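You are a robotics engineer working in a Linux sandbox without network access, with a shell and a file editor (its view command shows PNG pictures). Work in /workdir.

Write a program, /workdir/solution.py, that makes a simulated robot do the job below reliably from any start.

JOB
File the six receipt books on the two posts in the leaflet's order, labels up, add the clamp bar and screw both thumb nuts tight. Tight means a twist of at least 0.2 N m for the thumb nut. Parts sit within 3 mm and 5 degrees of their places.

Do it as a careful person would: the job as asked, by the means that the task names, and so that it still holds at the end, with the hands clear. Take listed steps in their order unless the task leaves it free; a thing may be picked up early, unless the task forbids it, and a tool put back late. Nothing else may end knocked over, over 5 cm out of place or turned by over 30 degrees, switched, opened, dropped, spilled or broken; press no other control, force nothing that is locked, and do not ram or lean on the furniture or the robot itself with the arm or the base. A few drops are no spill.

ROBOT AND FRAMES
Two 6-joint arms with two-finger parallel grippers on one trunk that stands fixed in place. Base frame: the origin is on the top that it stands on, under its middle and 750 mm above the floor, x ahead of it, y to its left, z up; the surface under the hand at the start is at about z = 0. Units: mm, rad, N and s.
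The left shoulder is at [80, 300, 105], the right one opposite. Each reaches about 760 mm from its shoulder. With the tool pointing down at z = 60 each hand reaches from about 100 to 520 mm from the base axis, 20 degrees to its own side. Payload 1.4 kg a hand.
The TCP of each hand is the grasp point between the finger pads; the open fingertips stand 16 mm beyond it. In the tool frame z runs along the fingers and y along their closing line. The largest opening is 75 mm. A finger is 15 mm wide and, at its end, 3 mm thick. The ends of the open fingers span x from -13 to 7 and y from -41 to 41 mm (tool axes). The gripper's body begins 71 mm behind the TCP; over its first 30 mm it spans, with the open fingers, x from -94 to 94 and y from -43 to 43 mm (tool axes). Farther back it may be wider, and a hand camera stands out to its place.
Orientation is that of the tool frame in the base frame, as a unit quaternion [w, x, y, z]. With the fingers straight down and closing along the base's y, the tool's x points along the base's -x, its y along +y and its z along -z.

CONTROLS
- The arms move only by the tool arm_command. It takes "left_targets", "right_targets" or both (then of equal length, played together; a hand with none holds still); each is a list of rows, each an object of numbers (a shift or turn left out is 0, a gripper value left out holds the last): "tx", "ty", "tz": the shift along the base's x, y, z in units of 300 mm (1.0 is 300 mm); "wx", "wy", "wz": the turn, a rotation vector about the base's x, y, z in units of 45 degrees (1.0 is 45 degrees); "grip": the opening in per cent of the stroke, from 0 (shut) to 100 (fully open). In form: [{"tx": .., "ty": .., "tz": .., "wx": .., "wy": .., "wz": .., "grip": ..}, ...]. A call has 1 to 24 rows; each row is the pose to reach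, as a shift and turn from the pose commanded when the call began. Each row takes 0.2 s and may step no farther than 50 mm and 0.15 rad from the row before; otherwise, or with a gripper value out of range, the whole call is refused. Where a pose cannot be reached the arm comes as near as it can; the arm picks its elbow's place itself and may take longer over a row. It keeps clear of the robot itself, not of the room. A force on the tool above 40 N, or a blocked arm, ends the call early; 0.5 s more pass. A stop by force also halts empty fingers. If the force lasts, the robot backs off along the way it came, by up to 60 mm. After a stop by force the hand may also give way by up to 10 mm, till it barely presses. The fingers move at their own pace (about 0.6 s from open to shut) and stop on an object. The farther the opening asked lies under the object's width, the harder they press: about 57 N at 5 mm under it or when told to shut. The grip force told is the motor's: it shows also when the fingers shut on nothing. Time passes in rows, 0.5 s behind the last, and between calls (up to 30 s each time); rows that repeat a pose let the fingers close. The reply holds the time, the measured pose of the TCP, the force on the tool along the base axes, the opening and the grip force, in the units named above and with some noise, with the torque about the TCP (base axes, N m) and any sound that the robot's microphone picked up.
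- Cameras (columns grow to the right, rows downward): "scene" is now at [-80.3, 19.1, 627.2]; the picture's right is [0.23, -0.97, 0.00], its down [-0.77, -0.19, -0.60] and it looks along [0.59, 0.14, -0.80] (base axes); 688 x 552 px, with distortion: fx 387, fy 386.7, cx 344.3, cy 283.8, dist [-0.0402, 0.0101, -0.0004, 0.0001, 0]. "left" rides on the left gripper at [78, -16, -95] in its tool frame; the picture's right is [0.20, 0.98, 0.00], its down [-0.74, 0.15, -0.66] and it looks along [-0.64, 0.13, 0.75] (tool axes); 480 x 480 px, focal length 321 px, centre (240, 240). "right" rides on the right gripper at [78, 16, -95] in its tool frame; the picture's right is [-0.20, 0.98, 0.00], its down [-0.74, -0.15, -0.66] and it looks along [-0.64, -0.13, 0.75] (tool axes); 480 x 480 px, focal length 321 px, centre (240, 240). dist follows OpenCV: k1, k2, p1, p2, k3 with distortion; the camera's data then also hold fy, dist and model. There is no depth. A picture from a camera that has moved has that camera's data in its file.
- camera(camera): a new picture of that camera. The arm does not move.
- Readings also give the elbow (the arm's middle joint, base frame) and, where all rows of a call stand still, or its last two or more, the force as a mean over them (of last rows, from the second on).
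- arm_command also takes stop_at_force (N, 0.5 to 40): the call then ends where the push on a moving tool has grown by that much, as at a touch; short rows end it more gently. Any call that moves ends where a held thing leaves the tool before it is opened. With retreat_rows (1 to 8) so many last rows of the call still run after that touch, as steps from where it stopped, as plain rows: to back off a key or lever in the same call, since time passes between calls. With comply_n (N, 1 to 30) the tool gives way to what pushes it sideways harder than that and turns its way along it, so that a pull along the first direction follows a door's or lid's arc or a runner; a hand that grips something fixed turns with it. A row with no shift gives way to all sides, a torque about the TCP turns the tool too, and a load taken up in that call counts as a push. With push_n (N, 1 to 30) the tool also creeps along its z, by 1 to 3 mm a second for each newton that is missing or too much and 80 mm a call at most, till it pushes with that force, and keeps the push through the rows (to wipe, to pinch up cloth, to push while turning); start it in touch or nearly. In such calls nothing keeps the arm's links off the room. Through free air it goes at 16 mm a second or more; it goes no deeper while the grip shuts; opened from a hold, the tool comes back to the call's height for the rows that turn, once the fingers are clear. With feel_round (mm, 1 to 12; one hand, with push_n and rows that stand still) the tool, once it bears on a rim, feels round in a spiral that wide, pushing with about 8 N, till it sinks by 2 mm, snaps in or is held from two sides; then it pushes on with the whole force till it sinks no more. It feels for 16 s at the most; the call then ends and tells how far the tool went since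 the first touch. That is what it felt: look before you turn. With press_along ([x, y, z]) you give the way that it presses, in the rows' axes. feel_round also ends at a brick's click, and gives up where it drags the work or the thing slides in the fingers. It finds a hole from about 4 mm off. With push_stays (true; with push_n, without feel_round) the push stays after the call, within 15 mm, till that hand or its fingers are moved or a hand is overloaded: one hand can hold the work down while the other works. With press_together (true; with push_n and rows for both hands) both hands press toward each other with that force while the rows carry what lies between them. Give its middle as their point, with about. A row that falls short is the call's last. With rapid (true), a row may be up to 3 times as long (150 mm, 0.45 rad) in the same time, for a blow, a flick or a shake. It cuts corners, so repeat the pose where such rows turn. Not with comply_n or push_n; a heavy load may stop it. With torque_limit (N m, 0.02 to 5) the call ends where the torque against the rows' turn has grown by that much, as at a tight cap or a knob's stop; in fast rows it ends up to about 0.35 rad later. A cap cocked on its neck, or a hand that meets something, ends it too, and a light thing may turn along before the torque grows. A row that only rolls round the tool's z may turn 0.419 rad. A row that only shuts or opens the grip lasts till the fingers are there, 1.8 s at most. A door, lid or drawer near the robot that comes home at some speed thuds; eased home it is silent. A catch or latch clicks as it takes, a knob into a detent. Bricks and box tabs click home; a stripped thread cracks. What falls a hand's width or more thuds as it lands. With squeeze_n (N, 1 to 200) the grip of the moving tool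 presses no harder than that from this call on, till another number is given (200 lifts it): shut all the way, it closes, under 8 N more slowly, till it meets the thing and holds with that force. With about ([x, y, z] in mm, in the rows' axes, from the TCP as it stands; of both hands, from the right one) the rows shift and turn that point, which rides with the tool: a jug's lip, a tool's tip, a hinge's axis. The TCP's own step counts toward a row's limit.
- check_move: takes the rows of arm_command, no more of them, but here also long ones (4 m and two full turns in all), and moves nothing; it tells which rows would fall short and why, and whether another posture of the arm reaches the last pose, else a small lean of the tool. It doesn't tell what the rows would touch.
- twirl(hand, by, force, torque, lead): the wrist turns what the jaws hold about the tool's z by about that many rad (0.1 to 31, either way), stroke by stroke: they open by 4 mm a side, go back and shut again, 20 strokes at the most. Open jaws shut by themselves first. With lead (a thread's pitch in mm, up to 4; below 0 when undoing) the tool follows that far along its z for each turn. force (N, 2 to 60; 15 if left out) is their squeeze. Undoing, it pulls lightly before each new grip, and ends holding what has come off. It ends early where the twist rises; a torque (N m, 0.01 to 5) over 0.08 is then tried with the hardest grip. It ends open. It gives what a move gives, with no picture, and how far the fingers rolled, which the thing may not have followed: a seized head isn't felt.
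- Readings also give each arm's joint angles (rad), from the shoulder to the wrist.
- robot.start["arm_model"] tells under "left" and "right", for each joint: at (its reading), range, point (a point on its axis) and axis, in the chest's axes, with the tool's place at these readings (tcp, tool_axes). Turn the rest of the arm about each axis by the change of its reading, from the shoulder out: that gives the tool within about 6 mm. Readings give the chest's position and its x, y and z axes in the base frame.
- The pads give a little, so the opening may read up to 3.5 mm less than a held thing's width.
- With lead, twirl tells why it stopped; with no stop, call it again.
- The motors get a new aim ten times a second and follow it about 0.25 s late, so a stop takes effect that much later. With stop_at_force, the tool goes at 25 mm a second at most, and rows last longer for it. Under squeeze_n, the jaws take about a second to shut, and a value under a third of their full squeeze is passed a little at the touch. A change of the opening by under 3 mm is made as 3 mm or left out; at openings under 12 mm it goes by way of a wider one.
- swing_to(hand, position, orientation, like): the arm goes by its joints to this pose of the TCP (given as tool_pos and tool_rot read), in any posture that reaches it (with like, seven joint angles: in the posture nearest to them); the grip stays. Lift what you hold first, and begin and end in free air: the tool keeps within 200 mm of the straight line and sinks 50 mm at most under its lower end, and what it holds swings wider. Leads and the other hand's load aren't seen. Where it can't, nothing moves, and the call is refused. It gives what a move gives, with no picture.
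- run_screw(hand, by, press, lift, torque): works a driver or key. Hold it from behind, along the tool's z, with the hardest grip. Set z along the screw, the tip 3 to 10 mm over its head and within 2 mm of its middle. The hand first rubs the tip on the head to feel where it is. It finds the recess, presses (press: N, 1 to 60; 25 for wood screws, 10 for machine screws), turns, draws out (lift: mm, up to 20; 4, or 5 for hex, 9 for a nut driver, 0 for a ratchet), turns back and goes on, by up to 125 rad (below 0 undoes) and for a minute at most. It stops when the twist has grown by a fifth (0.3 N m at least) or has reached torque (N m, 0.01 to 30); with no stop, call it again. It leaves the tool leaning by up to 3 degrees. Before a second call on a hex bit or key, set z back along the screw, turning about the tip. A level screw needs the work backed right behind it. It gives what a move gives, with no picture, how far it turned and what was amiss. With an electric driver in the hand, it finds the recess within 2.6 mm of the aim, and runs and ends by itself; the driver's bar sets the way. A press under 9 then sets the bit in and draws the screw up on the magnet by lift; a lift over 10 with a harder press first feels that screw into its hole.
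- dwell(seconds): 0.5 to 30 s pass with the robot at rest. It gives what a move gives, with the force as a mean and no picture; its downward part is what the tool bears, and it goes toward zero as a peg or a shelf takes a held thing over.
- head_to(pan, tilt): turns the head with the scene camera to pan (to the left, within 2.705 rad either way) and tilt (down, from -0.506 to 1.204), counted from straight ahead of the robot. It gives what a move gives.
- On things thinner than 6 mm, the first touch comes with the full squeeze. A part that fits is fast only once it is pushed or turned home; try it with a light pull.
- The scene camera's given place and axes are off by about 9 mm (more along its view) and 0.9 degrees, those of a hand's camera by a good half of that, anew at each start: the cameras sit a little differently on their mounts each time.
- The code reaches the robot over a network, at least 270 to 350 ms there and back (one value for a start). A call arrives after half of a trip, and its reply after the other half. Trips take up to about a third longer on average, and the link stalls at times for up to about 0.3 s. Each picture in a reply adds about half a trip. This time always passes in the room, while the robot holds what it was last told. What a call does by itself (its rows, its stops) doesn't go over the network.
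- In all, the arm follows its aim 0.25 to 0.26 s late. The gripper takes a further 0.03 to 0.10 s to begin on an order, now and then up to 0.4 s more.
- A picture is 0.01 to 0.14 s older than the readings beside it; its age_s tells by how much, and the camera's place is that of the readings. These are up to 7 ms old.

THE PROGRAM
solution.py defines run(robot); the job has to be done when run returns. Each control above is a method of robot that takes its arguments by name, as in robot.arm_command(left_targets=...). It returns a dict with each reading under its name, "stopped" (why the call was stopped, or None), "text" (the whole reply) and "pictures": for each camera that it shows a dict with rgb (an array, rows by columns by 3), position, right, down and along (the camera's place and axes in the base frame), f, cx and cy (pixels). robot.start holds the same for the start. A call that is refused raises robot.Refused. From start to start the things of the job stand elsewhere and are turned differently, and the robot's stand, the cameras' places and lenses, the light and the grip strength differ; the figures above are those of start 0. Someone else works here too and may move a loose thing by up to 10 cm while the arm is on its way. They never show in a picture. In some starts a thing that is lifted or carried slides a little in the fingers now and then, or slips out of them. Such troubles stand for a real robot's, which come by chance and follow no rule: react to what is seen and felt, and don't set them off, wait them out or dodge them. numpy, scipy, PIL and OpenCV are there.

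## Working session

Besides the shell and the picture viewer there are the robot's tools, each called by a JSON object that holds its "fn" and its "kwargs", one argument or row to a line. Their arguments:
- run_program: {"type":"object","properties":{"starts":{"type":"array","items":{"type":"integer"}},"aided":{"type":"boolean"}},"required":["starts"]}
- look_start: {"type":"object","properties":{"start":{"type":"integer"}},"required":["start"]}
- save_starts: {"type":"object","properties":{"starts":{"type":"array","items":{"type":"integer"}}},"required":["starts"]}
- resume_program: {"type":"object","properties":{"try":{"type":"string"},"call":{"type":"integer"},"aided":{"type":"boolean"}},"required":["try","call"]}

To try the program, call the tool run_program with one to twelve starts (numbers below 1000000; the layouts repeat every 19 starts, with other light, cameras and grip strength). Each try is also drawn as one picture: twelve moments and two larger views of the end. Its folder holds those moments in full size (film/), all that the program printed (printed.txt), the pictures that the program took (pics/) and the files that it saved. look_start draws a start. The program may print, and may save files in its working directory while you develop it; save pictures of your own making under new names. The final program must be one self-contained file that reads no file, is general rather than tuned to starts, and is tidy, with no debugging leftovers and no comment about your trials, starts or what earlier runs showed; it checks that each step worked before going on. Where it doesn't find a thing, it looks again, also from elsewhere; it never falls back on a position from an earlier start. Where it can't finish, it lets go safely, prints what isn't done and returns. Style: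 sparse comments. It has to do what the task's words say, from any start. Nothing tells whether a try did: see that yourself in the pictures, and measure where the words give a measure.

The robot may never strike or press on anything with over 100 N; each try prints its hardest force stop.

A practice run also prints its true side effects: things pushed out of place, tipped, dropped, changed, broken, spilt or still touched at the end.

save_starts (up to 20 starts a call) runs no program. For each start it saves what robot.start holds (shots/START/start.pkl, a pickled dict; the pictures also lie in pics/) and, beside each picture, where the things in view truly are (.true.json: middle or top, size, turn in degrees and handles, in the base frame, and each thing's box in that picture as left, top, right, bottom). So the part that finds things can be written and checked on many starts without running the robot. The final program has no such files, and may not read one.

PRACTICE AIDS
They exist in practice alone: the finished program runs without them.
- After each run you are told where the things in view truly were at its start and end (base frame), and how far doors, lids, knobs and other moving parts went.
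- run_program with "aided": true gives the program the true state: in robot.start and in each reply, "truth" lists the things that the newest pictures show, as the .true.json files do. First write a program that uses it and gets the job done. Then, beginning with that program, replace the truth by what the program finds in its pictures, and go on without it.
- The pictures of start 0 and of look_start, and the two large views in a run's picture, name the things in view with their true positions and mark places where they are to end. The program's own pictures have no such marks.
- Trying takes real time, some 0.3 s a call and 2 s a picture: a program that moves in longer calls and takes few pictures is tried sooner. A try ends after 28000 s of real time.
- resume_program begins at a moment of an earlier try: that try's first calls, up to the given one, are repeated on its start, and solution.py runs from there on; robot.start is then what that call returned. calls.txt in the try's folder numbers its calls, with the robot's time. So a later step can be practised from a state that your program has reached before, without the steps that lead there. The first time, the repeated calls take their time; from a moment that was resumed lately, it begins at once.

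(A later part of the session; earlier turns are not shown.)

```bash
cd /workdir && cat src/70_plan.py; cat dev/rec.py dev/full.py
```

```text
HOVER = 65.0
SPREAD = 16.0
Plan = namedtuple('Plan', 'cost arm grasp')


class Planner(Desk):
    """Chooses arms, grasps and spots."""

    def strain(self, arm, *poses):
        """What it costs an arm to take these poses; infinite where it can't."""
        cost = 0
        for T in poses:
            q = arm.solve(T, 0.05)
            if q is None:
                return np.inf
            cost = max(cost, 12 * max(0, 0.3 - arm.room(q)) + 3 * arm.cramped(q))
        return cost

    def pick_cost(self, arm, part, T, grasp, points):
        frame = part.grasp_frame(T)
        tool = frame @ grasp.tool
        cost = self.strain(arm, tool, tool @ pose(-Z * 30))
        if cost == np.inf:
            return cost
        room = self.clearance(tool, grasp.width + SPREAD, points, floor=apply(frame, part.lowest(frame))[2] - 1)
        return cost + max(0, 2.5 - room) * 4 if room > 0.5 else np.inf

    def seat_cost(self, arm, tool, seat, base):
        """The cost of filing a part, with the tool given in the part's frame."""
        tool = base @ seat @ tool
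        return self.strain(arm, tool, raised(tool, POST_TOP + 8 - seat[2, 3]))

    def filings(self, part, base):
        """The plans by which an upright part can be filed, wherever it is taken from."""
        plans, costs = [], {}
        for arm, grasp in itertools.product(self.arms, part.grasps(np.eye(4))):
            if not grasp.fits:
                continue
            if isinstance(part, Nut):
                key = arm, round(grasp.tool[2, 2], 2), grasp.tool[2, 0] > 0
                if key not in costs:
                    costs[key] = self.stroke(arm, grasp.tool, part, base, rad(45))[0]
                cost = costs[key]
            else:
                cost = min(self.seat_cost(arm, grasp.tool, seat, base) for seat in part.seats)
            plans.append(Plan(cost + grasp.cost, arm, grasp))
        return sorted((plan for plan in plans if plan.cost < np.inf), key=lambda plan: plan.cost)

    def stroke(self, arm, tool, nut, base, wanted):
        """Cost, first pose of the nut and angle of the best clockwise stroke with the tool so placed on the nut."""
        count, seat = 24, base @ nut.seats[0]
        step, points = 2 * np.pi / count, apply(base, self.bar.cloud() + self.bar.seats[0][:3, 3])
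        seats = [seat @ turn(-Z * step * i) for i in range(count)]
        costs = [self.strain(arm, raised(S @ tool, 20), S @ tool)
                 + max(0, 1 - self.clearance(S @ tool, NUT_OPENING, points)) for S in seats] * 2
        options = [(max(costs[i:i + n + 1]) + 4 * (wanted / step / n - 1), i, n)
                   for i in range(count) for n in range(3, round(wanted / step) + 1)]
        cost, i, n = min(options)
        return cost, seats[i], n * step

    def turning(self, nut, base):
        """Cost, arm, tool pose on the nut, the nut's first pose and the angle of the best strokes to screw it with."""
        options = []
        for arm, pitch in itertools.product(self.arms, (0, 15, 25, 35)):
            tool = nut.grasp(0, pitch).tool
            cost, start, angle = self.stroke(arm, tool, nut, base, rad(165))
            options.append((cost + pitch / 12, arm, tool, start, angle))
        return min(options, key=lambda option: option[0])

    def direct(self, part, T, filings, leeway=np.inf):
        """The plans that take the part from T straight to the posts."""
        if tilt_of(part.grasp_frame(T)) > part.UPRIGHT:
            return []
        points, plans = self.obstacles(part), []
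        for plan in filings:
            if not plans or plan.cost < min(other.cost for other in plans) + leeway:
                cost = self.pick_cost(plan.arm, part, T, plan.grasp, points)
                if cost < np.inf:
                    plans.append(Plan(plan.cost + cost, plan.arm, plan.grasp))
        return sorted(plans, key=lambda plan: plan.cost)

    def allowed(self, arm, tool):
        """Whether the hand can go down to a pose, with a margin toward the arm's foot."""
        tool = pose(7 * unit(np.r_[arm.foot - tool[:2, 3], 0])) @ tool
        path = [arm.reach(tool @ pose(-Z * back)) for back in (HOVER, 30, 0)]
        return all(q is not None for q in path) and self.permits(arm, path)

    def first_allowed(self, part, plans, count):
        frame = part.grasp_frame(self.places[part])
        return list(itertools.islice((plan for plan in plans[:90] if self.allowed(plan.arm, frame @ plan.grasp.tool)),
                                     count))

    def laid_down(self, H, part, xy, yaw):
        """The tool pose that sets a part held at H as upright as may be on the desk at xy."""
        lean = unit(np.cross(Z, H[:3, 2])) * (np.pi - tilt_of(H))
        tool = downward([0, 0, 0], yaw) @ turn(np.clip(lean, -STEEPEST, STEEPEST))
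        tool = pose(np.r_[xy, 0] - apply(tool @ H, part.middle)) @ tool
        return raised(tool, -apply(tool @ H, part.lowest(tool @ H))[2])

    def spot_for(self, arm, part, H, filings):
        """Cost and tool pose of the best place to lay a held part so that it can be taken anew and filed."""
        bare, points = self.bare_desk(), self.obstacles(part)
        feet = [arm.foot, filings[0].arm.foot] if filings else [arm.foot]
        spots = np.array(list(itertools.product(range(140, 460, 20), range(-440, 441, 20), [0])), float)
        spots = spots[bare(spots) > 30, :2]
        order = np.argsort(np.max([abs(norm(spots - foot, axis=1) - 300) for foot in feet], 0)
                           + np.maximum(0, 210 - norm(spots, axis=1)))
        options = []
        for xy in spots[order[:80]]:
            for yaw in rad(np.arange(0, 360, 30)):
                tool = self.laid_down(H, part, xy, yaw)
                T = levelled(tool @ H, part.middle)
                T = raised(T, -T[2, 3])
                if bare(apply(T, part.cloud())).min() < 18:
                    continue
                cost = self.strain(arm, tool, raised(tool, 40))
                if cost < np.inf and self.clearance(tool, OPEN, points, {part: H}, floor=-50) > 10:
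                    after = self.direct(part, T, filings[:40], 0)
                    options.append((cost + (after[0].cost if after else 50), tool))
            if sum(cost < 50 for cost, _ in options) >= 4 or len(options) > 30:
                break
        options.sort(key=lambda option: option[0])
        return next((option for option in options[:8] if self.allowed(arm, option[1])), (np.inf, None))

    def relays(self, part, filings):
        """The plans that lay the part down elsewhere first."""
        T, points = self.places[part], self.obstacles(part)
        plans = []
        for arm in self.arms:
            picks = [(self.pick_cost(arm, part, T, grasp, points) + grasp.cost, grasp) for grasp in part.grasps(T)]
            picks = [Plan(cost, arm, grasp) for cost, grasp in sorted(picks, key=lambda pick: pick[0]) if cost < np.inf]
            for plan in self.first_allowed(part, picks, 2):
                cost = self.spot_for(arm, part, plan.grasp.held, filings)[0]
                plans.append(Plan(plan.cost + cost, arm, plan.grasp))
        return sorted((plan for plan in plans if plan.cost < np.inf), key=lambda plan: plan.cost)

    def plan(self, part):
        """The best plan, and whether it files the part at once."""
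        filings = self.filings(part, self.places[self.base])
        if not filings:
            raise Failed('the posts are out of reach')
        for plan in self.first_allowed(part, self.direct(part, self.places[part], filings), 1):
            return plan, True
        self.survey()
        for plan in self.relays(part, filings):
            return plan, False
        self.examined.discard(part)
        raise Failed('no hand can take it')


import pickle, time, traceback
np.set_printoptions(linewidth=200, suppress=True, precision=2)
deg = np.degrees
def show(T): return f'({T[0,3]:.1f},{T[1,3]:.1f},{T[2,3]:.1f}) yaw {deg(yaw_of(T)):.1f} up {deg(T[:2,2])}'
def g6(x): return np.r_[x[:3], deg(x[3:])].round(1)
class Rec:
    def __init__(s, robot):
        s._r = robot; s.start = robot.start; s.Refused = robot.Refused; s.log = []; s.base_count = 0; s.now = 0.0; _LOG['robot'] = s
    def __getattr__(s, name):
        f = getattr(s._r, name)
        def call(**kw):
            rep = f(**kw); s.log.append((name, kw, rep)); s.now = rep.get('time', s.now) or s.now
            return rep
        return call
    def save(s):
        def pack(r):
            r = dict(r); r['pictures'] = {c: {**p, 'rgb': cv2.imencode('.png', p['rgb'], [16, 1])[1]} for c, p in r.get('pictures', {}).items()}
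            return r
        pickle.dump((pack(s.start), [(n, k, pack(r)) for n, k, r in s.log]), open('log.pkl', 'wb'))
def checkpoint(job, tag=''):
    n = len(job.robot.log) + getattr(job.robot, 'base_count', 0)
    arms = [{k: getattr(a, k) for k in ('offsets', 'shift', 'mount', 'given_mount', 'cast', 'camera_shifts', 'home', 'points', 'axes', 'tool', 'foot', 'limits')} for a in job.arms]
    for a, d in zip(job.arms, arms): d['held'] = {p.name: H for p, H in a.held.items()}
    st = dict(arms=arms, places={p.name: T for p, T in job.places.items()}, filed=[p.name for p in job.base.filed], examined=[p.name for p in job.examined],
              rest={k: getattr(job, k) for k in ('head_error', 'far_edge', 'sides', 'spots_seen')}, last_seen={p.name: P for p, P in job.last_seen.items()}, start={k: v for k, v in job.robot.start.items() if k != 'truth'}, n=n)
    pickle.dump(st, open(f'state_{n}.pkl', 'wb')); log('CHECKPOINT', n, tag)
def restore(cls, robot, path):
    st = pickle.load(open(path, 'rb')); live = robot.start
    robot.start = st['start']; robot.base_count = st['n']
    job = cls(robot); names = {p.name: p for p in [job.base] + job.parts}
    for a, d in zip(job.arms, st['arms']):
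        a.__dict__.update(d); a.held = {names[k]: H for k, H in d['held'].items()}
    job.places = {names[k]: T for k, T in st['places'].items()}; job.base.filed = [names[k] for k in st['filed']]
    job.examined = {names[k] for k in st['examined']}; job.__dict__.update(st['rest']); job.overview = True
    job.last_seen = {names[k]: P for k, P in st.get('last_seen', {}).items()}
    rep = robot.dwell(seconds=0.5)
    for a in job.arms: a.note(rep)
    return job
_LOG = {'f': None, 'robot': None}
def log(*a):
    r = _LOG['robot']
    head = f'{len(r.log) + r.base_count:4d} {r.now:6.1f}' if r is not None else ''
    if _LOG['f'] is None: _LOG['f'] = open('debug.txt', 'w') if r is not None else __import__('sys').stdout
    print(head, *a, file=_LOG['f'], flush=True)
def true_nut(job, arm, start):
    r = job.robot.camera(camera=arm.side)
    t = [t for t in r.get('truth', []) if t['name'] == 'thumb nut' and norm(np.array(t['centre'][:2]) - start[:2, 3]) < 15]
    return (t[0]['yaw'], t[0]['centre'][2]) if t else None
PROBE_FROM = 8
def probe(job, arm, start, tool, reached):
    if len(job.base.filed) < PROBE_FROM: return
    log('      PROBE before', true_nut(job, arm, start))
    arm.grip(NUT_OPENING)
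    if reached > 0.05: arm.rows(job.arc(arm, start, tool, reached, 0, 0.14))
    arm.settle(start @ tool, 0.7, 2); arm.grip(0, squeeze_n=HARDEST)
    log('      PROBE gripped', true_nut(job, arm, start), arm.reply[f'{arm.side}_ft_torque'], arm.opening)
    for k in range(5):
        rows = job.arc(arm, start, tool, rad(6 * k), rad(6 * k + 6), 0.03)
        arm.rows(rows + rows[-1:] * 3)
        log('      PROBE', 6 * k + 6, round(deg(wrap(yaw_of(start) - yaw_of(arm.pose @ inv(tool)))), 1), true_nut(job, arm, start), arm.reply[f'{arm.side}_ft_torque'])
_run = run
def _wrap():
    fit, prepare = Job.fit, Job.prepare
    def fit2(self, part):
        fit(self, part); checkpoint(self, part.name)
    def prepare2(self):
        prepare(self); checkpoint(self, 'calibrated')
        for a in self.arms: log('calib', a.side, deg(a.offsets), a.shift, g6(gap(a.given_mount, a.mount)))
        for p, T in self.places.items(): log('place', p.name, show(T), p in self.examined)
    Job.fit, Job.prepare = fit2, prepare2
_wrap()
def run(robot):
    robot = Rec(robot)
    try:
        _run(robot)
        log('END')
    except Exception:
        log(traceback.format_exc()); print(traceback.format_exc()[-300:])
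    finally:
        robot.save()
```

```bash
cd /workdir && cat src/80_job.py
```

```text
SNUG, TIGHT = 0.25, 0.32
ATTEMPTS = 7


class Hands(Planner):
    """Takes parts, and lays them down."""

    def refit(self, arm, part, span):
        """Looks at a part that lies about where it is thought to, and notes its pose."""
        view, T = self.look(arm), self.places[part]
        starts = edge_search(view, part, swivelled(T, -3, 0, 3), span, span, 1.0 if span < 8 else 2.0, 3)
        fit = best_fit(view, part, starts, T, part.POLISH)
        log('   refit', part.name, *(fit and (round(fit.score, 2), fit.count, g6(gap(T, fit.T))) or ()))
        if fit.score < part.SURE:
            self.examined.discard(part)
            raise Failed('it is not where it was')
        self.places[part] = fit.T

    def pick(self, part, plan):
        """Takes and lifts a part; returns the view of it in the fingers."""
        arm, grasp = plan.arm, plan.grasp
        planned = part.grasp_frame(self.places[part])

        def tool(back):
            T = part.grasp_frame(self.places[part])
            if isinstance(part, Nut):
                T = pose(apply(self.places[part], part.middle) - apply(planned, part.middle)) @ planned
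            return T @ grasp.tool @ pose(-Z * back)

        self.travel(arm, arm.reach(tool(HOVER)), OPEN)
        self.refit(arm, part, 12)
        arm.glide(tool(30), 20)
        self.refit(arm, part, 3)
        self.examined.discard(part)
        arm.glide(tool(24), grip=min(OPEN, grasp.width + SPREAD))
        arm.glide(tool(3), 10)
        arm.settle(tool(0), 0.8, 2)
        log('   at grasp', g6(gap(arm.pose, tool(0))))
        arm.grip(0, squeeze_n=part.SQUEEZE)
        log('   opening', arm.opening, arm.squeeze)
        if not grasp.width - 5 < arm.opening < grasp.width + 6:
            raise Failed('the fingers missed it')
        arm.held = {part: grasp.held}
        P = self.last_seen[part] = self.places.pop(part)[:3, 3]
        arm.glide(raised(arm.pose, max(35, (POST_TOP + 20 - P[2]) * self.over_base(P, 0))), 10)
        return self.check_hold(arm, part)

    def check_hold(self, arm, part):
        """Looks how the part sits in the fingers; returns the view."""
        view, T = self.look(arm), arm.pose @ arm.held[part]
        fit = Fit([view], part, T, (8, 5, 3, 2, 2), sigma=(8, 8, 8, 6, 6, 6))
        if fit.score < 0.8:
            turned = [moved(T, np.r_[0, 0, 0, arm.pose[:3, 1] * rad(angle)]) for angle in range(-15, 16, 5)]
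            fit = best_fit(view, part, [fit.T] + edge_search(view, part, turned, 8, 8, 1.0), None, (8, 8, 8, 6, 6, 6))
        H = inv(arm.pose) @ fit.T
        log('   hold', round(fit.score, 2), fit.count, g6(gap(arm.held[part], H)), arm.opening, arm.squeeze)
        if fit.score < part.SURE or arm.squeeze < 5:
            raise Failed('it slipped')
        arm.held[part], view.solids[part] = H, fit.T
        return view

    def let_go(self, arm, part):
        self.last_seen[part] = (arm.pose @ arm.held.pop(part))[:3, 3]
        arm.grip(arm.opening + 14)

    def lay_down(self, arm, part):
        H = arm.held[part]
        tool = self.spot_for(arm, part, H, self.filings(part, self.places[self.base]))[1]
        if tool is None:
            raise Failed('there is no room to lay it down')
        self.travel(arm, arm.reach(raised(tool, 35)))
        arm.glide(raised(tool, 6), 10)
        arm.glide(raised(tool, -4), 3)
        log('   laid', show(tool @ H), g6(gap(tool, arm.pose)), arm.force)
        T = levelled(arm.pose @ H, part.middle)
        self.places[part] = raised(T, -T[2, 3])
        if tilt_of(arm.pose @ H) < rad(10):
            self.examined.add(part)
        self.let_go(arm, part)
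        arm.glide(arm.pose @ pose(-Z * 40), 15)

    def withdraw(self, arm):
        """Lets go of what is not held fast and rises clear of the posts."""
        arm.note(self.robot.dwell(seconds=0.5))
        if arm.squeeze < 5 or arm.opening < 2:
            for part in list(arm.held):
                self.let_go(arm, part)
        try:
            if not arm.held and arm.squeeze > 5:
                arm.grip(arm.opening + 14)
            if arm.pose[2, 3] < 140:
                arm.glide(raised(arm.pose, 145 - arm.pose[2, 3]))
        except Failed:
            arm.rows([np.r_[0, 0, 10 * k, 0, 0, 0] for k in range(1, 5)])

    def recover(self):
        """Frees the hands after a mishap and looks the desk over anew."""
        for arm in self.arms:
            self.withdraw(arm)
        self.survey()
        for arm in self.arms:
            for part in list(arm.held):
                self.lay_down(arm, part)


class Hunt:
    """The odds of where the posts' tips truly are, along and across the line of sight from where they were seen."""

    SPOTS = np.array(list(itertools.product(np.arange(-7, 7.1, 0.5), np.arange(-5, 5.1, 0.5))))

    def __init__(self, play):
        self.play, self.unsearched = play, np.ones(len(self.SPOTS))

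    def near(self, spot):
        return np.exp(-0.5 * (norm(self.SPOTS - spot, axis=-1) / self.play) ** 2)

    def missed(self, spot):
        self.unsearched *= 1 - 0.9 * self.near(spot)

    def doubt(self):
        self.unsearched **= 0.7

    def best(self, height, sight):
        """The likeliest spot. An error along the line of sight also shows in the height of the touch."""
        odds = self.unsearched * (1 + ((self.SPOTS / [2.0, 1.0]) ** 2).sum(1) / 5) ** -3.5
        if height is not None:
            odds = odds / (1 + (height + 0.5 - self.SPOTS[:, 0] * sight[2] / norm(sight[:2])) ** 2 / 4) ** 2
        return self.SPOTS[(self.near(self.SPOTS[:, None]) @ odds).argmax()]


class Job(Hands):
    """Files the parts and tightens the nuts."""

    def prepare(self):
        """Gets an overview, from other angles of the head if need be, and calibrates the arms by it."""
        for pan, tilt in ((0, 1.0), (0.15, 0.9), (-0.15, 1.1), (0, 0.8)):
            self.places, self.head_error = {}, np.eye(4)
            self.robot.head_to(pan=pan, tilt=tilt)
            try:
                self.survey()
                if self.base in self.places and sum(book in self.places for book in BOOKS) > 2:
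                    return self.calibrate()
            except Failed as failure:
                log('FAILED prepare', failure)
                for arm in self.arms:
                    self.withdraw(arm)
        raise Failed('the base and the books could not be sighted')

    def on_posts(self, part, T, base):
        """Whether a part at T has gone down its posts."""
        for seat in part.seats:
            off = inv(base @ seat) @ T
            holes = apply(off, part.HOLES) - part.HOLES
            if norm(holes[:, :2], axis=1).max() < 5.5 and abs(holes[:, 2]).max() < 10 and tilt_of(off) < rad(9):
                return True
        return False

    def sight_shift(self, arm, view, part, seat):
        """How far beside its seat to hold the part so that the posts' tips and much of the stack show."""
        H, base = arm.held[part], self.places[self.base]
        tool = base @ raised(seat, POST_TOP + 10 - seat[2, 3]) @ inv(H)
        mark, place = self.base.marks[0]
        options = []
        for radius, angle in itertools.product((10, 20, 30, 40, 55, 70), range(0, 360, 30)):
            way = base[:3, :3] @ rot(Z * rad(angle)) @ X
            if arm.solve(pose(way * radius) @ tool) is not None:
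                merits = []
                for slack in (-5, 5):
                    T = arm.pose @ inv(pose(way * (radius + slack)) @ tool) @ base
                    P = shown(view, self.base.posts, T)
                    tips = [(norm(P - [x, y, POST_TOP], axis=1) < 12).sum() for x, y, _ in apply(seat, part.HOLES)]
                    merits.append(0.5 * min(tips) + 0.3 * np.mean(tips) + min(len(shown(view, mark, T @ place)), 120) / 6)
                options.append((min(merits) - radius / 10, way * radius))
        if not options:
            raise Failed('the posts are out of reach')
        return max(options, key=lambda option: option[0])[1]

    def fit_base(self, view):
        """The base's pose as this view shows it."""
        base, held, found = self.places[self.base], view.solids, []
        view.solids = {**{part: base @ part.seats[0] for part in self.base.filed[len(BOOKS):]}, **held}
        for (angles, *box), (mark, place) in itertools.product([((0,), 7, 6, 1.0), ((-4, -2, 0, 2, 4), 18, 12, 1.5)],
                                                               self.base.marks):
            starts = edge_search(view, mark, swivelled(base @ place, *angles), *box)
            fit = best_fit(view, mark, starts, base @ place, (15, 15, 5, 0.8, 0.8, 3))
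            found.append((fit.score * min(1, fit.count / 50), fit.T @ inv(place)))
            log('   base', mark.name, round(fit.score, 2), fit.count, g6(gap(base, found[-1][1])), np.sqrt(np.diag(np.linalg.inv(fit.information + 1e-6 * np.eye(6))))[:3])
            if found[-1][0] > 0.66:
                break
        score, T = max(found, key=lambda f: f[0])
        if score < self.base.SURE:
            self.examined.discard(self.base)
            raise Failed('the base is not where it was')
        view.solids = held
        fit = Fit([view], self.base.posts, T, (3, 2, 2), sigma=(0.8, 0.8, 0.5, 0.1, 0.1, 0.6))
        log('   posts', round(fit.score, 2), fit.count, g6(gap(T, fit.T)))
        self.places[self.base] = flat(*fit.T[:2, 3], 0, yaw_of(fit.T))
        return fit.T

    def seat_for(self, arm, part):
        """The part's seat, turned as suits the way it is held."""
        base, tool = self.places[self.base], inv(arm.held[part])
        if isinstance(part, Nut):
            cost, start, _ = self.stroke(arm, tool, part, base, rad(45))
            seat = inv(base) @ start
        else:
            cost, seat = min(((self.seat_cost(arm, tool, S, base), S) for S in part.seats), key=lambda s: s[0])
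        if cost == np.inf:
            raise Failed('it cannot be filed as it is held')
        return seat

    def peck(self, arm, part, goal, sight, hunt):
        """Lowers the part onto the posts' tips here and there till it sinks in; tells whether it did.

        goal is the part's pose with its holes at the tips, sight the camera's line of sight."""
        def tool(z):
            return raised(goal, z) @ inv(arm.held[part])

        along = unit(sight * [1, 1, 0])
        axes, height = np.array([along, np.cross(Z, along)]), None
        here = hunt.best(height, sight)
        arm.settle(pose(here @ axes) @ tool(5), 0.5)
        down, rows = arm.step_to(pose(here @ axes) @ tool(-9)), [np.zeros(6)]
        for _ in range(5):
            rows += [rows[-1] + down * min(k / 8, 1) + circling(k / 4, part.PLAY * min(k / 4, 1, (13 - k) / 3))
                     for k in range(1, 14)]
            stopped = arm.rows(rows[1:])
            if stopped:
                raise Failed(stopped)
            off = apply(arm.pose @ arm.held[part], part.HOLES) - apply(goal, part.HOLES)
            log('      peck', here, axes @ off.mean(0), off[:, 2], g6(gap(goal, arm.pose @ arm.held[part]))[3:], arm.force)
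            if off[:, 2].max() < -3.3:
                return True
            landed, height = axes @ off.mean(0), off[:, 2].mean() if height is None else height
            hunt.missed(landed)
            start, here = 0.6 * landed + 0.4 * here, hunt.best(height, sight)
            down = down * [0, 0, 1, 0, 0, 0]
            shift = np.r_[(here - start) @ axes, 0, 0, 0]
            rows = [-down * k / 3 for k in range(4)] + [shift - down + circling(k / 4, 2 - k / 3) for k in range(7)]
        arm.rows([-down * k / 3 for k in range(1, 5)])
        return False

    def thread(self, arm, part, view):
        """Sights the posts past the held part and works it onto them; returns the base's pose and the seat."""
        hunt = Hunt(part.PLAY)
        for _ in range(4):
            seat = self.seat_for(arm, part)
            tips = raised(seat, POST_TOP - seat[2, 3])
            beside = pose(self.sight_shift(arm, view, part, seat)) @ self.places[self.base] @ tips @ inv(arm.held[part])
            log('   shift', beside[:3, 3] - (self.places[self.base] @ tips @ inv(arm.held[part]))[:3, 3])
            self.travel(arm, arm.reach(raised(beside, 22)))
            arm.settle(raised(beside, 10), passes=1)
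            view = self.check_hold(arm, part)
            base = self.fit_base(view)
            sunk = self.peck(arm, part, base @ tips, unit(apply(base @ tips, part.HOLES).mean(0) - view.eye), hunt)
            view = self.check_hold(arm, part)
            if sunk:
                if isinstance(part, Nut):
                    base = self.fit_base(view)
                off = apply(inv(base @ tips) @ arm.pose @ arm.held[part], part.HOLES) - part.HOLES
                log('      sunk', *off)
                if off[:, 2].max() < -2.8 and norm(off[:, :2], axis=1).max() < 4 * part.PLAY:
                    return base, seat
            arm.glide(raised(arm.pose, POST_TOP + 20 - (arm.pose @ arm.held[part])[2, 3]), 8)
            view = self.check_hold(arm, part)
            hunt.doubt()
        raise Failed('it does not go onto the posts')

    def put_on(self, arm, part, view):
        """Files a held part, and looks whether it sits."""
        base, seat = self.thread(arm, part, view)
        T, tool = arm.pose @ arm.held[part], inv(arm.held[part])
        if isinstance(part, Nut):
            arm.rows(self.arc(arm, T, tool, 0, rad(45), 0.07))
            log('   nut turned', show(inv(base) @ arm.pose @ arm.held[part]), arm.force)
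        else:
            posts = apply(base, [[x, POST_Y, POST_TOP] for x in (-POST_X, POST_X)])
            tool = pose(np.r_[gap(base @ seat, T)[:2], -2]) @ base @ seat @ tool
            while distance_to_boxes(apply(inv(tool), posts), hand_boxes(OPEN)[-1:]) < 3:
                tool = raised(tool, 1)
            arm.glide(tool, 7)
            log('   down', g6(gap(seat, inv(base) @ arm.pose @ arm.held[part])), arm.force)
            if arm.pose[2, 3] > tool[2, 3] + 6:
                arm.rows([circling(k / 5, min(2, k / 2, (16 - k) / 2)) for k in range(17)])
                log('   shaken', g6(gap(seat, inv(base) @ arm.pose @ arm.held[part])), arm.force)
        self.let_go(arm, part)
        arm.glide(raised(arm.pose, max(22, POST_TOP + 12 - self.last_seen[part][2])))
        view = self.look(arm)
        view.solids = {self.base: base}
        fit = best_fit(view, part, edge_search(view, part, [base @ seat], 3, 6, 1.0, 3), None, (3, 3, 4, 4, 4, 4))
        log('   seated', round(fit.score, 2), g6(gap(seat, inv(base) @ fit.T)))
        if fit.score < part.SURE or not self.on_posts(part, fit.T, base):
            raise Failed('it does not sit')

    def bring(self, part):
        """Gets a part onto the posts, by way of a spot on the desk where no hand can do it at once."""
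        for _ in range(5):
            self.locate(part)
            if self.on_posts(part, self.places[part], self.places[self.base]):
                self.last_seen[part] = self.places.pop(part)[:3, 3]
                return self.examined.discard(part)
            plan, at_once = self.plan(part)
            log(part.name, show(self.places[part]), plan.arm.side, round(plan.cost, 1), plan.grasp.tool[:3, 3], plan.grasp.tool[:3, 2], 'direct' if at_once else 'RELAY')
            view = self.pick(part, plan)
            if at_once:
                return self.put_on(plan.arm, part, view)
            self.lay_down(plan.arm, part)
        raise Failed('it cannot be taken so that it fits')

    @staticmethod
    def arc(arm, start, tool, a, b, rate):
        """Rows that turn the tool clockwise about a nut's axis from angle a to b."""
        path = [arm.reach(start @ turn(-Z * x) @ tool) for x in np.linspace(a, b, int(abs(b - a) / rate) + 2)]
        if any(q is None for q in path):
            raise Failed('out of reach')
        return [gap(arm.chain(path[0])[0], arm.chain(q)[0]) for q in path[1:]]

    def sight_nut(self, arm, nut, start):
        """Where a nut sits on its post as the hand sees it, turned like start, and how high above its seat."""
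        view = self.look(arm)
        view.solids = {nut: start}
        seat = self.fit_base(view) @ nut.seats[0]
        view.solids = {}
        fit = best_fit(view, nut, [raised(seat, z) for z in (0, 3, 6)], None, (0.5, 0.5, 4, 2, 2, 2))
        log('   nut seen', round(fit.score, 2), g6(gap(seat, fit.T)))
        if fit.score < 0.5:
            raise Failed('it is not on its post')
        return flat(*fit.T[:3, 3], yaw_of(start)), fit.T[2, 3] - seat[2, 3]

    def screw(self, nut):
        """Runs a nut down its post and tightens it."""
        cost, arm, tool, start, angle = self.turning(nut, self.places[self.base])
        log('screw', nut.name, cost, arm.side, tool[:3, 2], deg(angle))
        if cost == np.inf:
            raise Failed('it is out of reach')
        self.travel(arm, arm.reach(raised(start @ tool, 32)), NUT_OPENING + 12)
        start, height = self.sight_nut(arm, nut, start)
        arm.glide(raised(start @ tool, 14), grip=NUT_OPENING + 4)
        arm.glide(raised(start @ tool, 2), 6, grip=NUT_OPENING + 2)
        lowest, turns_left = start[2, 3] - height - 0.5, (height + 5) / THREAD_PITCH
        gentle, stops = 2 * (nut in self.base.filed), 0
        reached, stopped = 0, True
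        while stops < 2:
            if turns_left < 0:
                raise Failed('it does not get tight')
            if stopped or norm(gap(arm.pose, start @ tool)[:3]) > 3:
                arm.grip(NUT_OPENING)
                if reached > 0.05:
                    arm.rows(self.arc(arm, start, tool, reached, 0, 0.14))
                arm.settle(start @ tool, 0.7, 2)
                arm.grip(0, squeeze_n=HARDEST)
            if not 20 < arm.opening < 27:
                raise Failed('the fingers missed it')
            end = min(angle, 1.15) if gentle else angle
            rows = self.arc(arm, start, tool, 0, end, 0.05 if gentle else 0.135)
            sink = np.r_[0, 0, min(THREAD_PITCH * end / (2 * np.pi), start[2, 3] - lowest), 0, 0, 0]
            stopped = arm.rows([row - sink * (k + 1) / len(rows) for k, row in enumerate(rows)],
                               torque_limit=TIGHT if gentle else SNUG)
            reached = end / 2 - wrap(yaw_of(arm.pose @ inv(tool)) - yaw_of(start) + end / 2)
            log('      stroke', gentle, round(deg(reached), 1), g6(gap(start @ turn(-Z * reached) @ tool, arm.pose))[:3], arm.force, arm.reply[f'{arm.side}_ft_torque'], arm.opening, arm.squeeze, stopped and stopped[:70])
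            if stopped and 'torque' not in stopped:
                raise Failed(stopped)
            turns_left -= max(reached, 0.5) / (2 * np.pi)
            start = raised(start, -sink[2] * reached / end)
            stops = stops + 1 if stopped and gentle else 0
            gentle = 2 if stopped else max(gentle - 1, 0)
            if not stopped:
                back = self.arc(arm, start, tool, end, 0, 0.28)
                rows = [np.zeros(6)] + back + back[-1:] * 3
                stopped = arm.rows(rows, [NUT_OPENING] * (len(rows) - 1) + [0], rapid=True)
                reached = 0
        probe(self, arm, start, tool, reached)
        arm.grip(NUT_OPENING + 2)
        arm.glide(raised(arm.pose, 30))
        if self.sight_nut(arm, nut, start)[1] > 2.5:
            raise Failed('it is stuck above the bar')

    def fit(self, part):
        """Does the step for one part, trying anew after mishaps."""
        for attempt in range(ATTEMPTS):
            try:
                if attempt:
                    self.recover()
                self.locate(self.base)
                if part not in self.base.filed:
                    self.bring(part)
                if isinstance(part, Nut):
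                    self.screw(part)
                if part not in self.base.filed:
                    self.base.filed.append(part)
                return
            except Failed as failure:
                log('FAILED', part.name, failure)
                reason = failure
        raise Failed(f'{part.name}: {reason}')

    def stand_back(self):
        """Lays down what the hands hold and takes them away from the work."""
        for arm in self.arms:
            self.withdraw(arm)
            for part in list(arm.held):
                with suppress(Failed):
                    self.lay_down(arm, part)
            with suppress(Failed):
                self.park(arm)


def run(robot):
    job = Job(robot)
    try:
        job.prepare()
        for part in job.parts + job.nuts[:1]:
            job.fit(part)
    except Failed as failure:
        print(f'Stopped - {failure}. Not done:', ', '.join(p.name for p in job.parts if p not in job.base.filed))
    job.stand_back()
```

```bash
cd /workdir && cat dev/bench.py dev/bench2.py /tmp/b1.py /tmp/b2.py /tmp/b3.py; ls; ls shots | head -50; ls runs | tail -30
```

```text
exec(open('/workdir/dev/views.py').read())
import os,sys
VERBOSE=False
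def log(*a): pass
def collect(run):
    folder=glob.glob(f'/workdir/runs/{run}*')[0]
    lines=open(folder+'/debug.txt').read().split('\n')
    states=sorted(int(f.split('_')[-1][:-4]) for f in glob.glob(folder+'/state_*.pkl'))
    st,L=loadlog(run); rb=R0(st)
    job=restore(Job,rb,f'{folder}/state_{states[0]}.pkl')
    V={};tools={}
    for i,(n,k,r) in enumerate(L):
        if n=='camera' and k['camera']!='scene':
            rb.next=r; a=job.arms[k['camera']=='right']; a.held={}; pic=a.look()
            V[i+1]=dict(pic={**pic,'rgb':cv2.imencode('.png',pic['rgb'])[1]},T=a.pose@a.mount,tool=a.pose,opening=a.opening,cast=a.cast,side=a.side,truth=r.get('truth'))
        elif 'left_tool_pos' in r:
            for a in job.arms: a.note(r)
            tools[i+1]={a.side:a.pose for a in job.arms}
    out=[];pend=[];holds=[];plan=None;lastpeck=None;pecks=0
    for l in lines:
        m=re.match(r'\s*(\d+)\s+[\d.]+ (.*)',l)
        if not m: continue
        c,t=int(m[1]),m[2].strip()
        if t.endswith('direct') or t.endswith('RELAY'):
            name=t.split(' (')[0]; vec=re.findall(r'\[([^\]]*)\]',t); p,z=[np.array(x.split(),float) for x in vec[-2:]]
            plan=(name,p,z);pend=[];holds=[];pecks=0
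        elif t.startswith('hold') and plan:
            holds.append(c)
        elif t.startswith('shift'): pend.append(None)
        elif t.startswith('posts') and pend and pend[-1] is None: pend[-1]=(c,list(holds))
        elif t.startswith('peck'): lastpeck=c;pecks+=1
        elif t.startswith('seated') and float(t.split()[1])>0.5 and plan:
            s=max(x for x in states if x<c); S=pickle.load(open(f'{folder}/state_{s}.pkl','rb'))
            for item in pend:
                if item: out.append(dict(run=run,call=item[0],view=V[item[0]],holds=[V[h] for h in item[1]],plan=plan,filed=S['filed'],base=S['places']['base'],sunk=tools[lastpeck][V[item[0]]['side']],after=V[lastpeck+1],pecks=pecks,last=item is pend[-1]))
            pend=[]
    return out
if __name__=='__main__':
    D=[]
    for f in sorted(glob.glob('/workdir/runs/025*')): 
        D+=collect(os.path.basename(f)); print(f,len(D))
    pickle.dump(D,open('/tmp/bench.pkl','wb'))
exec(open('/workdir/dev/load.py').read()); exec(open('/workdir/dev/geofit.py').read())
VERBOSE=False
def mkview(d):
    v=View({**d['pic'],'rgb':cv2.imdecode(d['pic']['rgb'],1)},d['T']); v.cover_hand(d['tool'],d['opening']); v.tool=d['tool']
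    return v.balance(d['cast'])
def mkjob(d):
    job=Job.__new__(Job); job.base,job.bar=Base(),Bar(); job.nuts=[Nut('first',-POST_X),Nut('second',POST_X)]; job.parts=[*BOOKS,job.bar,*job.nuts]
    names={p.name:p for p in job.parts}; job.base.filed=[names[n] for n in d['filed']]; job.places={job.base:d['base']}; job.examined={job.base}
    return job,names[d['plan'][0]]
class A:
    squeeze=50;opening=0
def hold(job,part,d,H):
    a=A(); a.pose=d['tool']; a.held={part:H}; v=mkview(d); v.solids={part:a.pose@H}; job.look=lambda arm:v
    try: job.check_hold(a,part)
    except Failed: return None
    return a.held[part]
exec(open('/workdir/dev/bench2.py').read())
D=pickle.load(open('/tmp/bench.pkl','rb'))
for d in D:
    job,part=mkjob(d); _,p,z=d['plan']
    G=[g for g in part.grasps(np.eye(4)) if norm(g.tool[:3,3]-p)<0.3 and norm(g.tool[:3,2]-z)<0.03][:2]
    v=mkview(d['holds'][0])
    H=max((g.held for g in G),key=lambda H:Fit([v],part,v.tool@H,(8,5,3,2,2),sigma=(8,8,8,6,6,6)).score)
    for h in d['holds']:
        H2=hold(job,part,h,H); H=H if H2 is None else H2
    d['H']=H; d['H2']=hold(job,part,d['after'],H)
pickle.dump(D,open('/tmp/bench.pkl','wb'))
exec(open('/workdir/dev/bench2.py').read())
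D=pickle.load(open('/tmp/bench.pkl','rb'))
def errors(d,job,part,v,B):
    true=apply(d['sunk']@d['H'],part.HOLES)
    xs=[part.seats[0][0,3]] if isinstance(part,Nut) else [-40,40]
    tips=apply(B,[[x,14,103] for x in xs])
    if len(xs)==2 and norm(tips[0]-true[0])>40: true=true[::-1]
    along=unit((tips.mean(0)-v.eye)*[1,1,0]); e=(true-tips).mean(0)
    yaw=0 if len(xs)==1 else deg(wrap(np.arctan2(*(true[1]-true[0])[1::-1])-yaw_of(B)))
    return e@along,e@np.cross(Z,along),yaw
def evaluate(fn,verbose=False):
    R=[]
    for d in D:
        job,part=mkjob(d); v=mkview(d['view']); v.solids={part:v.tool@d['H']}
        try: B=fn(job,v); e=errors(d,job,part,v,B)
        except Failed: e=(9,9,9)
        R.append(e)
        if verbose: print(d['run'][-3:],d['call'],part.name[:8],d['pecks'],np.round(e,1),getattr(job,'note',''))
    R=np.array(R); kinds=np.array([0 if not d['filed'] else 1 if len(d['filed'])<6 else 2 if len(d['filed'])<7 else 3 for d in D])
    for k,n in enumerate(('Jan','books','bar','nuts')):
        r=abs(R[kinds==k]); print(f'   {n:6}',len(r),'median',np.median(r,0),'p85',np.percentile(r,85,0),'max',r.max(0),'mean',R[kinds==k].mean(0))
    return R
if __name__=='__main__': evaluate(lambda job,v:job.fit_base(v),True)
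exec(open('/tmp/b2.py').read().replace("if __name__=='__main__'","if 0"))
D=[d for d in D if not (d['run'].endswith('193') and d['call']>400)]
class Joint:
    def __init__(s,base,plate=True,posts=True,bar=True,lower=True): s.base=base; s.o=(plate,posts,bar,lower); s.books=[p for p in base.filed if isinstance(p,Book)]
    def colour(s,view): return s.books[-1].colour(view) if s.books else view.dark()
    def outline(s,eye):
        b=s.base; out=[]
        if s.o[0] or not s.books:
            E=b.uncovered(box_outline(*b.frame[0],2,eye,4),eye); E[:,9]=not s.books; out.append(E)
        if s.o[1]: out.append(b.posts.outline(eye))
        for i,p in enumerate(b.filed[:7]):
            if i==6 and not s.o[2] or i<len(s.books)-1 and not s.o[3]: continue
            at=p.seats[0][:3,3]; E=p.outline(eye-at).copy(); E[:,:3]+=at; E[:,9]*=p is s.books[-1]
            for later in b.filed[i+1:]:
                for lo,hi in later.boxes+later.seats[0][:3,3]: E=E[~behind(E[:,:3],eye,lo-1,hi+1)]
            out.append(E)
        return np.vstack(out)
def method(tilt,opts,post=None,zs=5):
    def fn(job,v):
        m=Joint(job.base,*opts); base=job.places[job.base]
        fit=best_fit(v,m,edge_search(v,m,[base],7,6,1.0),base,(15,15,zs,tilt,tilt,3))
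        job.note=(round(float(fit.score),2),fit.count); T=fit.T
        if post: 
            T=Fit([v],job.base.posts,T,(3,2,2),sigma=post).T
        return T
    return fn
if __name__=='__main__':
    print('old'); evaluate(lambda job,v:job.fit_base(v))
    for tilt in (0.8,0.2):
        for opts in ((1,1,1,1),(0,1,1,0)):
            print(tilt,opts); evaluate(method(tilt,opts))
dev
pics
runs
shots
solution.py
src
start0
0
1
10
11
12
13
14
15
16
17
18
2
3
4
5
6
7
8
9
011_start19
012_start19
013_start19
014_start19
015_start28
015_start38
016_start28
017_start28
018_start28
019_start28
020_start28
021_start28
022_start114
022_start121
022_start125
022_start131
023_start114
024_start28
025_start190
025_start191
025_start192
025_start193
025_start194
025_start196
025_start197
025_start199
025_start201
025_start205
025_start206
025_start207
```

```bash
cd /workdir && cat dev/load.py dev/truth.py dev/views.py; cat /tmp/plan_test.py | head -60; ls /tmp/*.py
```

```text
import glob,pickle,json,re,time
for _f in sorted(glob.glob('/workdir/src/*.py')): exec(compile(open(_f).read(),_f,'exec'))
np.set_printoptions(linewidth=200,suppress=True,precision=2)
deg=np.degrees
def unpack(r):
    for p in r.get('pictures',{}).values():
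        if p['rgb'].ndim<3: p['rgb']=cv2.imdecode(p['rgb'],1)
    return r
def loadlog(run):
    st,log=pickle.load(open(glob.glob(f'/workdir/runs/{run}*/log.pkl')[0],'rb'))
    return unpack(st),[(n,k,unpack(r)) for n,k,r in log]
class Fake:
    def __init__(s,st): s.start=st
    def camera(s,camera): return s.next
def replay(run):
    """yields (call number, arm, picture) with arm state updated"""
    st,log=loadlog(run);rb=Fake(st);arms={h:Arm(rb,h) for h in('left','right')};out=[]
    for i,(n,k,r) in enumerate(log):
        if n=='camera':
            c=k['camera']
            if c=='scene': out.append((i,c,None,None,r['pictures'][c]))
            else:
                rb.next=r;p=arms[c].look();out.append((i,c,arms[c].q.copy(),arms[c].opening,p))
        elif 'left_tool_pos' in r:
            for a in arms.values():a.note(r)
    return arms,out
def draw(view,part,T,im=None,S=2,col=(0,255,0)):
    if im is None:
        im=cv2.resize(np.clip(view.image,0,255).astype(np.uint8)[...,::-1],None,fx=S,fy=S,interpolation=cv2.INTER_CUBIC)
    E=outline_in(view,part,T);uv=view.project(apply(T,E[:,:3]));ok=view.visible(uv)
    for (u,v),o in zip(uv,ok): cv2.circle(im,(int(((u+.5)*S-.5)*8),int(((v+.5)*S-.5)*8)),8,col if o else (0,0,255),-1,cv2.LINE_AA,3)
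    return im
def show(T): return f'({T[0,3]:.1f},{T[1,3]:.1f},{T[2,3]:.1f}) yaw {deg(yaw_of(T)):.1f} up {deg(T[:2,2])}'
def tile(ims,cols,name='/workdir/pics/a.png'):
    H=max(i.shape[0] for i in ims);W=max(i.shape[1] for i in ims)
    ims=[cv2.copyMakeBorder(i,0,H-i.shape[0],0,W-i.shape[1],0) for i in ims]
    while len(ims)%cols: ims.append(ims[0]*0)
    cv2.imwrite(name,np.vstack([np.hstack(ims[i:i+cols]) for i in range(0,len(ims),cols)]))
def g6(x): return np.r_[x[:3], deg(x[3:])].round(1)
class End(Exception): pass
class Play:
    """plays a log back in order, skipping calls that are not asked for"""
    class Refused(Exception): pass
    def __init__(s,run): s.start,s.log=loadlog(run);s.i=0
    def __getattr__(s,name):
        def call(**kw):
            if s.i>=len(s.log): raise End()
            n,k,r=s.log[s.i]
            if n!=name:
                if name=='check_move': return {'text':''}
                if n=='check_move': s.i+=1;return call(**kw)
                if name=='arm_command': return next(r for n,k,r in s.log[s.i-1::-1] if 'left_tool_pos' in r)
                s.i+=1;return call(**kw)
            s.i+=1;return r
        return call
def log(*a):
    if VERBOSE: print(*a)
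VERBOSE=True
import json,glob
def things(s):
    out={}
    for c in('scene','left','right'):
        for t in json.load(open(f'/workdir/shots/{s}/pics/000_{c}.true.json'))['things']:
            k=t['name']
            if k=='thumb nut':
                k='nut1' if 'nut1' not in out or out['nut1']['centre']==t['centre'] else 'nut2'
            out[k]=t
    return out
exec(open('/workdir/dev/load.py').read()); exec(open('/workdir/dev/geofit.py').read())
exec(open('/workdir/dev/rec.py').read())
class R0:
    def __init__(s,st): s.start=st; s.start0=st
    def dwell(s,seconds): return s.start0
    def camera(s,camera): return s.next
def views(run,state,first=0):
    st,log=loadlog(run); rb=R0(st)
    job=restore(Job,rb,glob.glob(f'/workdir/runs/{run}*/{state}')[0] if not state.startswith('/') else state)
    V=[]
    for a in job.arms: a.held={}
    for i,(n,k,r) in enumerate(log):
        if n=='camera' and k['camera']!='scene':
            rb.next=r; a=job.arms[k['camera']=='right']; v=job.look(a); v.tool=a.pose; v.i=i; v.truth=r.get('truth',[]); v.side=a.side; v.opening=a.opening
            if i>=first: V.append(v)
        elif 'left_tool_pos' in r:
            for a in job.arms: a.note(r)
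    return job,V
def crop(v,P,r=60,S=4,gain=1.2):
    u,w=np.clip(v.project(np.array(P,float)),0,479).astype(int)
    im=np.clip(v.image*gain,0,255).astype(np.uint8)[...,::-1]
    return cv2.resize(cv2.copyMakeBorder(im,r,r,r,r,0)[w:w+2*r,u:u+2*r],None,fx=S,fy=S,interpolation=cv2.INTER_CUBIC)
import sys
exec(open('/workdir/dev/load.py').read())
class FR:
    class Refused(Exception): pass
    def __init__(s,st): s.start=st
    def camera(s,camera): return s.start
    def check_move(s,**k): return {'text':''}
for L in map(int,sys.argv[1:]):
    st=pickle.load(open(f'/workdir/shots/{L}/start.pkl','rb'))
    job=Job(FR(st)); job.park=lambda arm: None
    t=time.time(); job.survey(); print('layout',L,'survey',round(time.time()-t,1),'missing',[p.name for p in [job.base]+job.parts if p not in job.places], show(job.places[job.base]))
    job.survey=lambda: None
    job.places[job.base]=flat(*job.places[job.base][:2,3],0,yaw_of(job.places[job.base]))
    for p in job.parts:
        if p not in job.places: continue
        t=time.time()
        try:
            plan,once=job.plan(p)
            print(f'   {p.name:18s}',show(job.places[p]),plan.arm.side,round(plan.cost,1),'direct' if once else 'RELAY',round(time.time()-t,1),'s')
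        except Failed as f: print('   ',p.name,show(job.places[p]),'FAILED',f,round(time.time()-t,1))
        job.places.pop(p); job.base.filed.append(p)
    for n in job.nuts:
        t=time.time(); c,arm,tool,start,ang=job.turning(n,job.places[job.base]); print('   turning',round(c,1),arm.side,round(deg(ang)),tool[:3,2],round(time.time()-t,1))
/tmp/a.py
/tmp/b.py
/tmp/b1.py
/tmp/b2.py
/tmp/b3.py
/tmp/drops.py
/tmp/e1.py
/tmp/e2.py
/tmp/exp.py
/tmp/h1.py
/tmp/k.py
/tmp/m1.py
/tmp/plan2.py
/tmp/plan3.py
/tmp/plan_test.py
/tmp/t.py
/tmp/tr.py
/tmp/tr2.py
/tmp/v1.py
/tmp/v10.py
/tmp/v2.py
/tmp/v20.py
/tmp/v21.py
/tmp/v22.py
/tmp/v23.py
/tmp/v24.py
/tmp/v3.py
/tmp/v4.py
/tmp/v5.py
/tmp/v6.py
/tmp/v7.py
/tmp/v8.py
/tmp/v9.py
```

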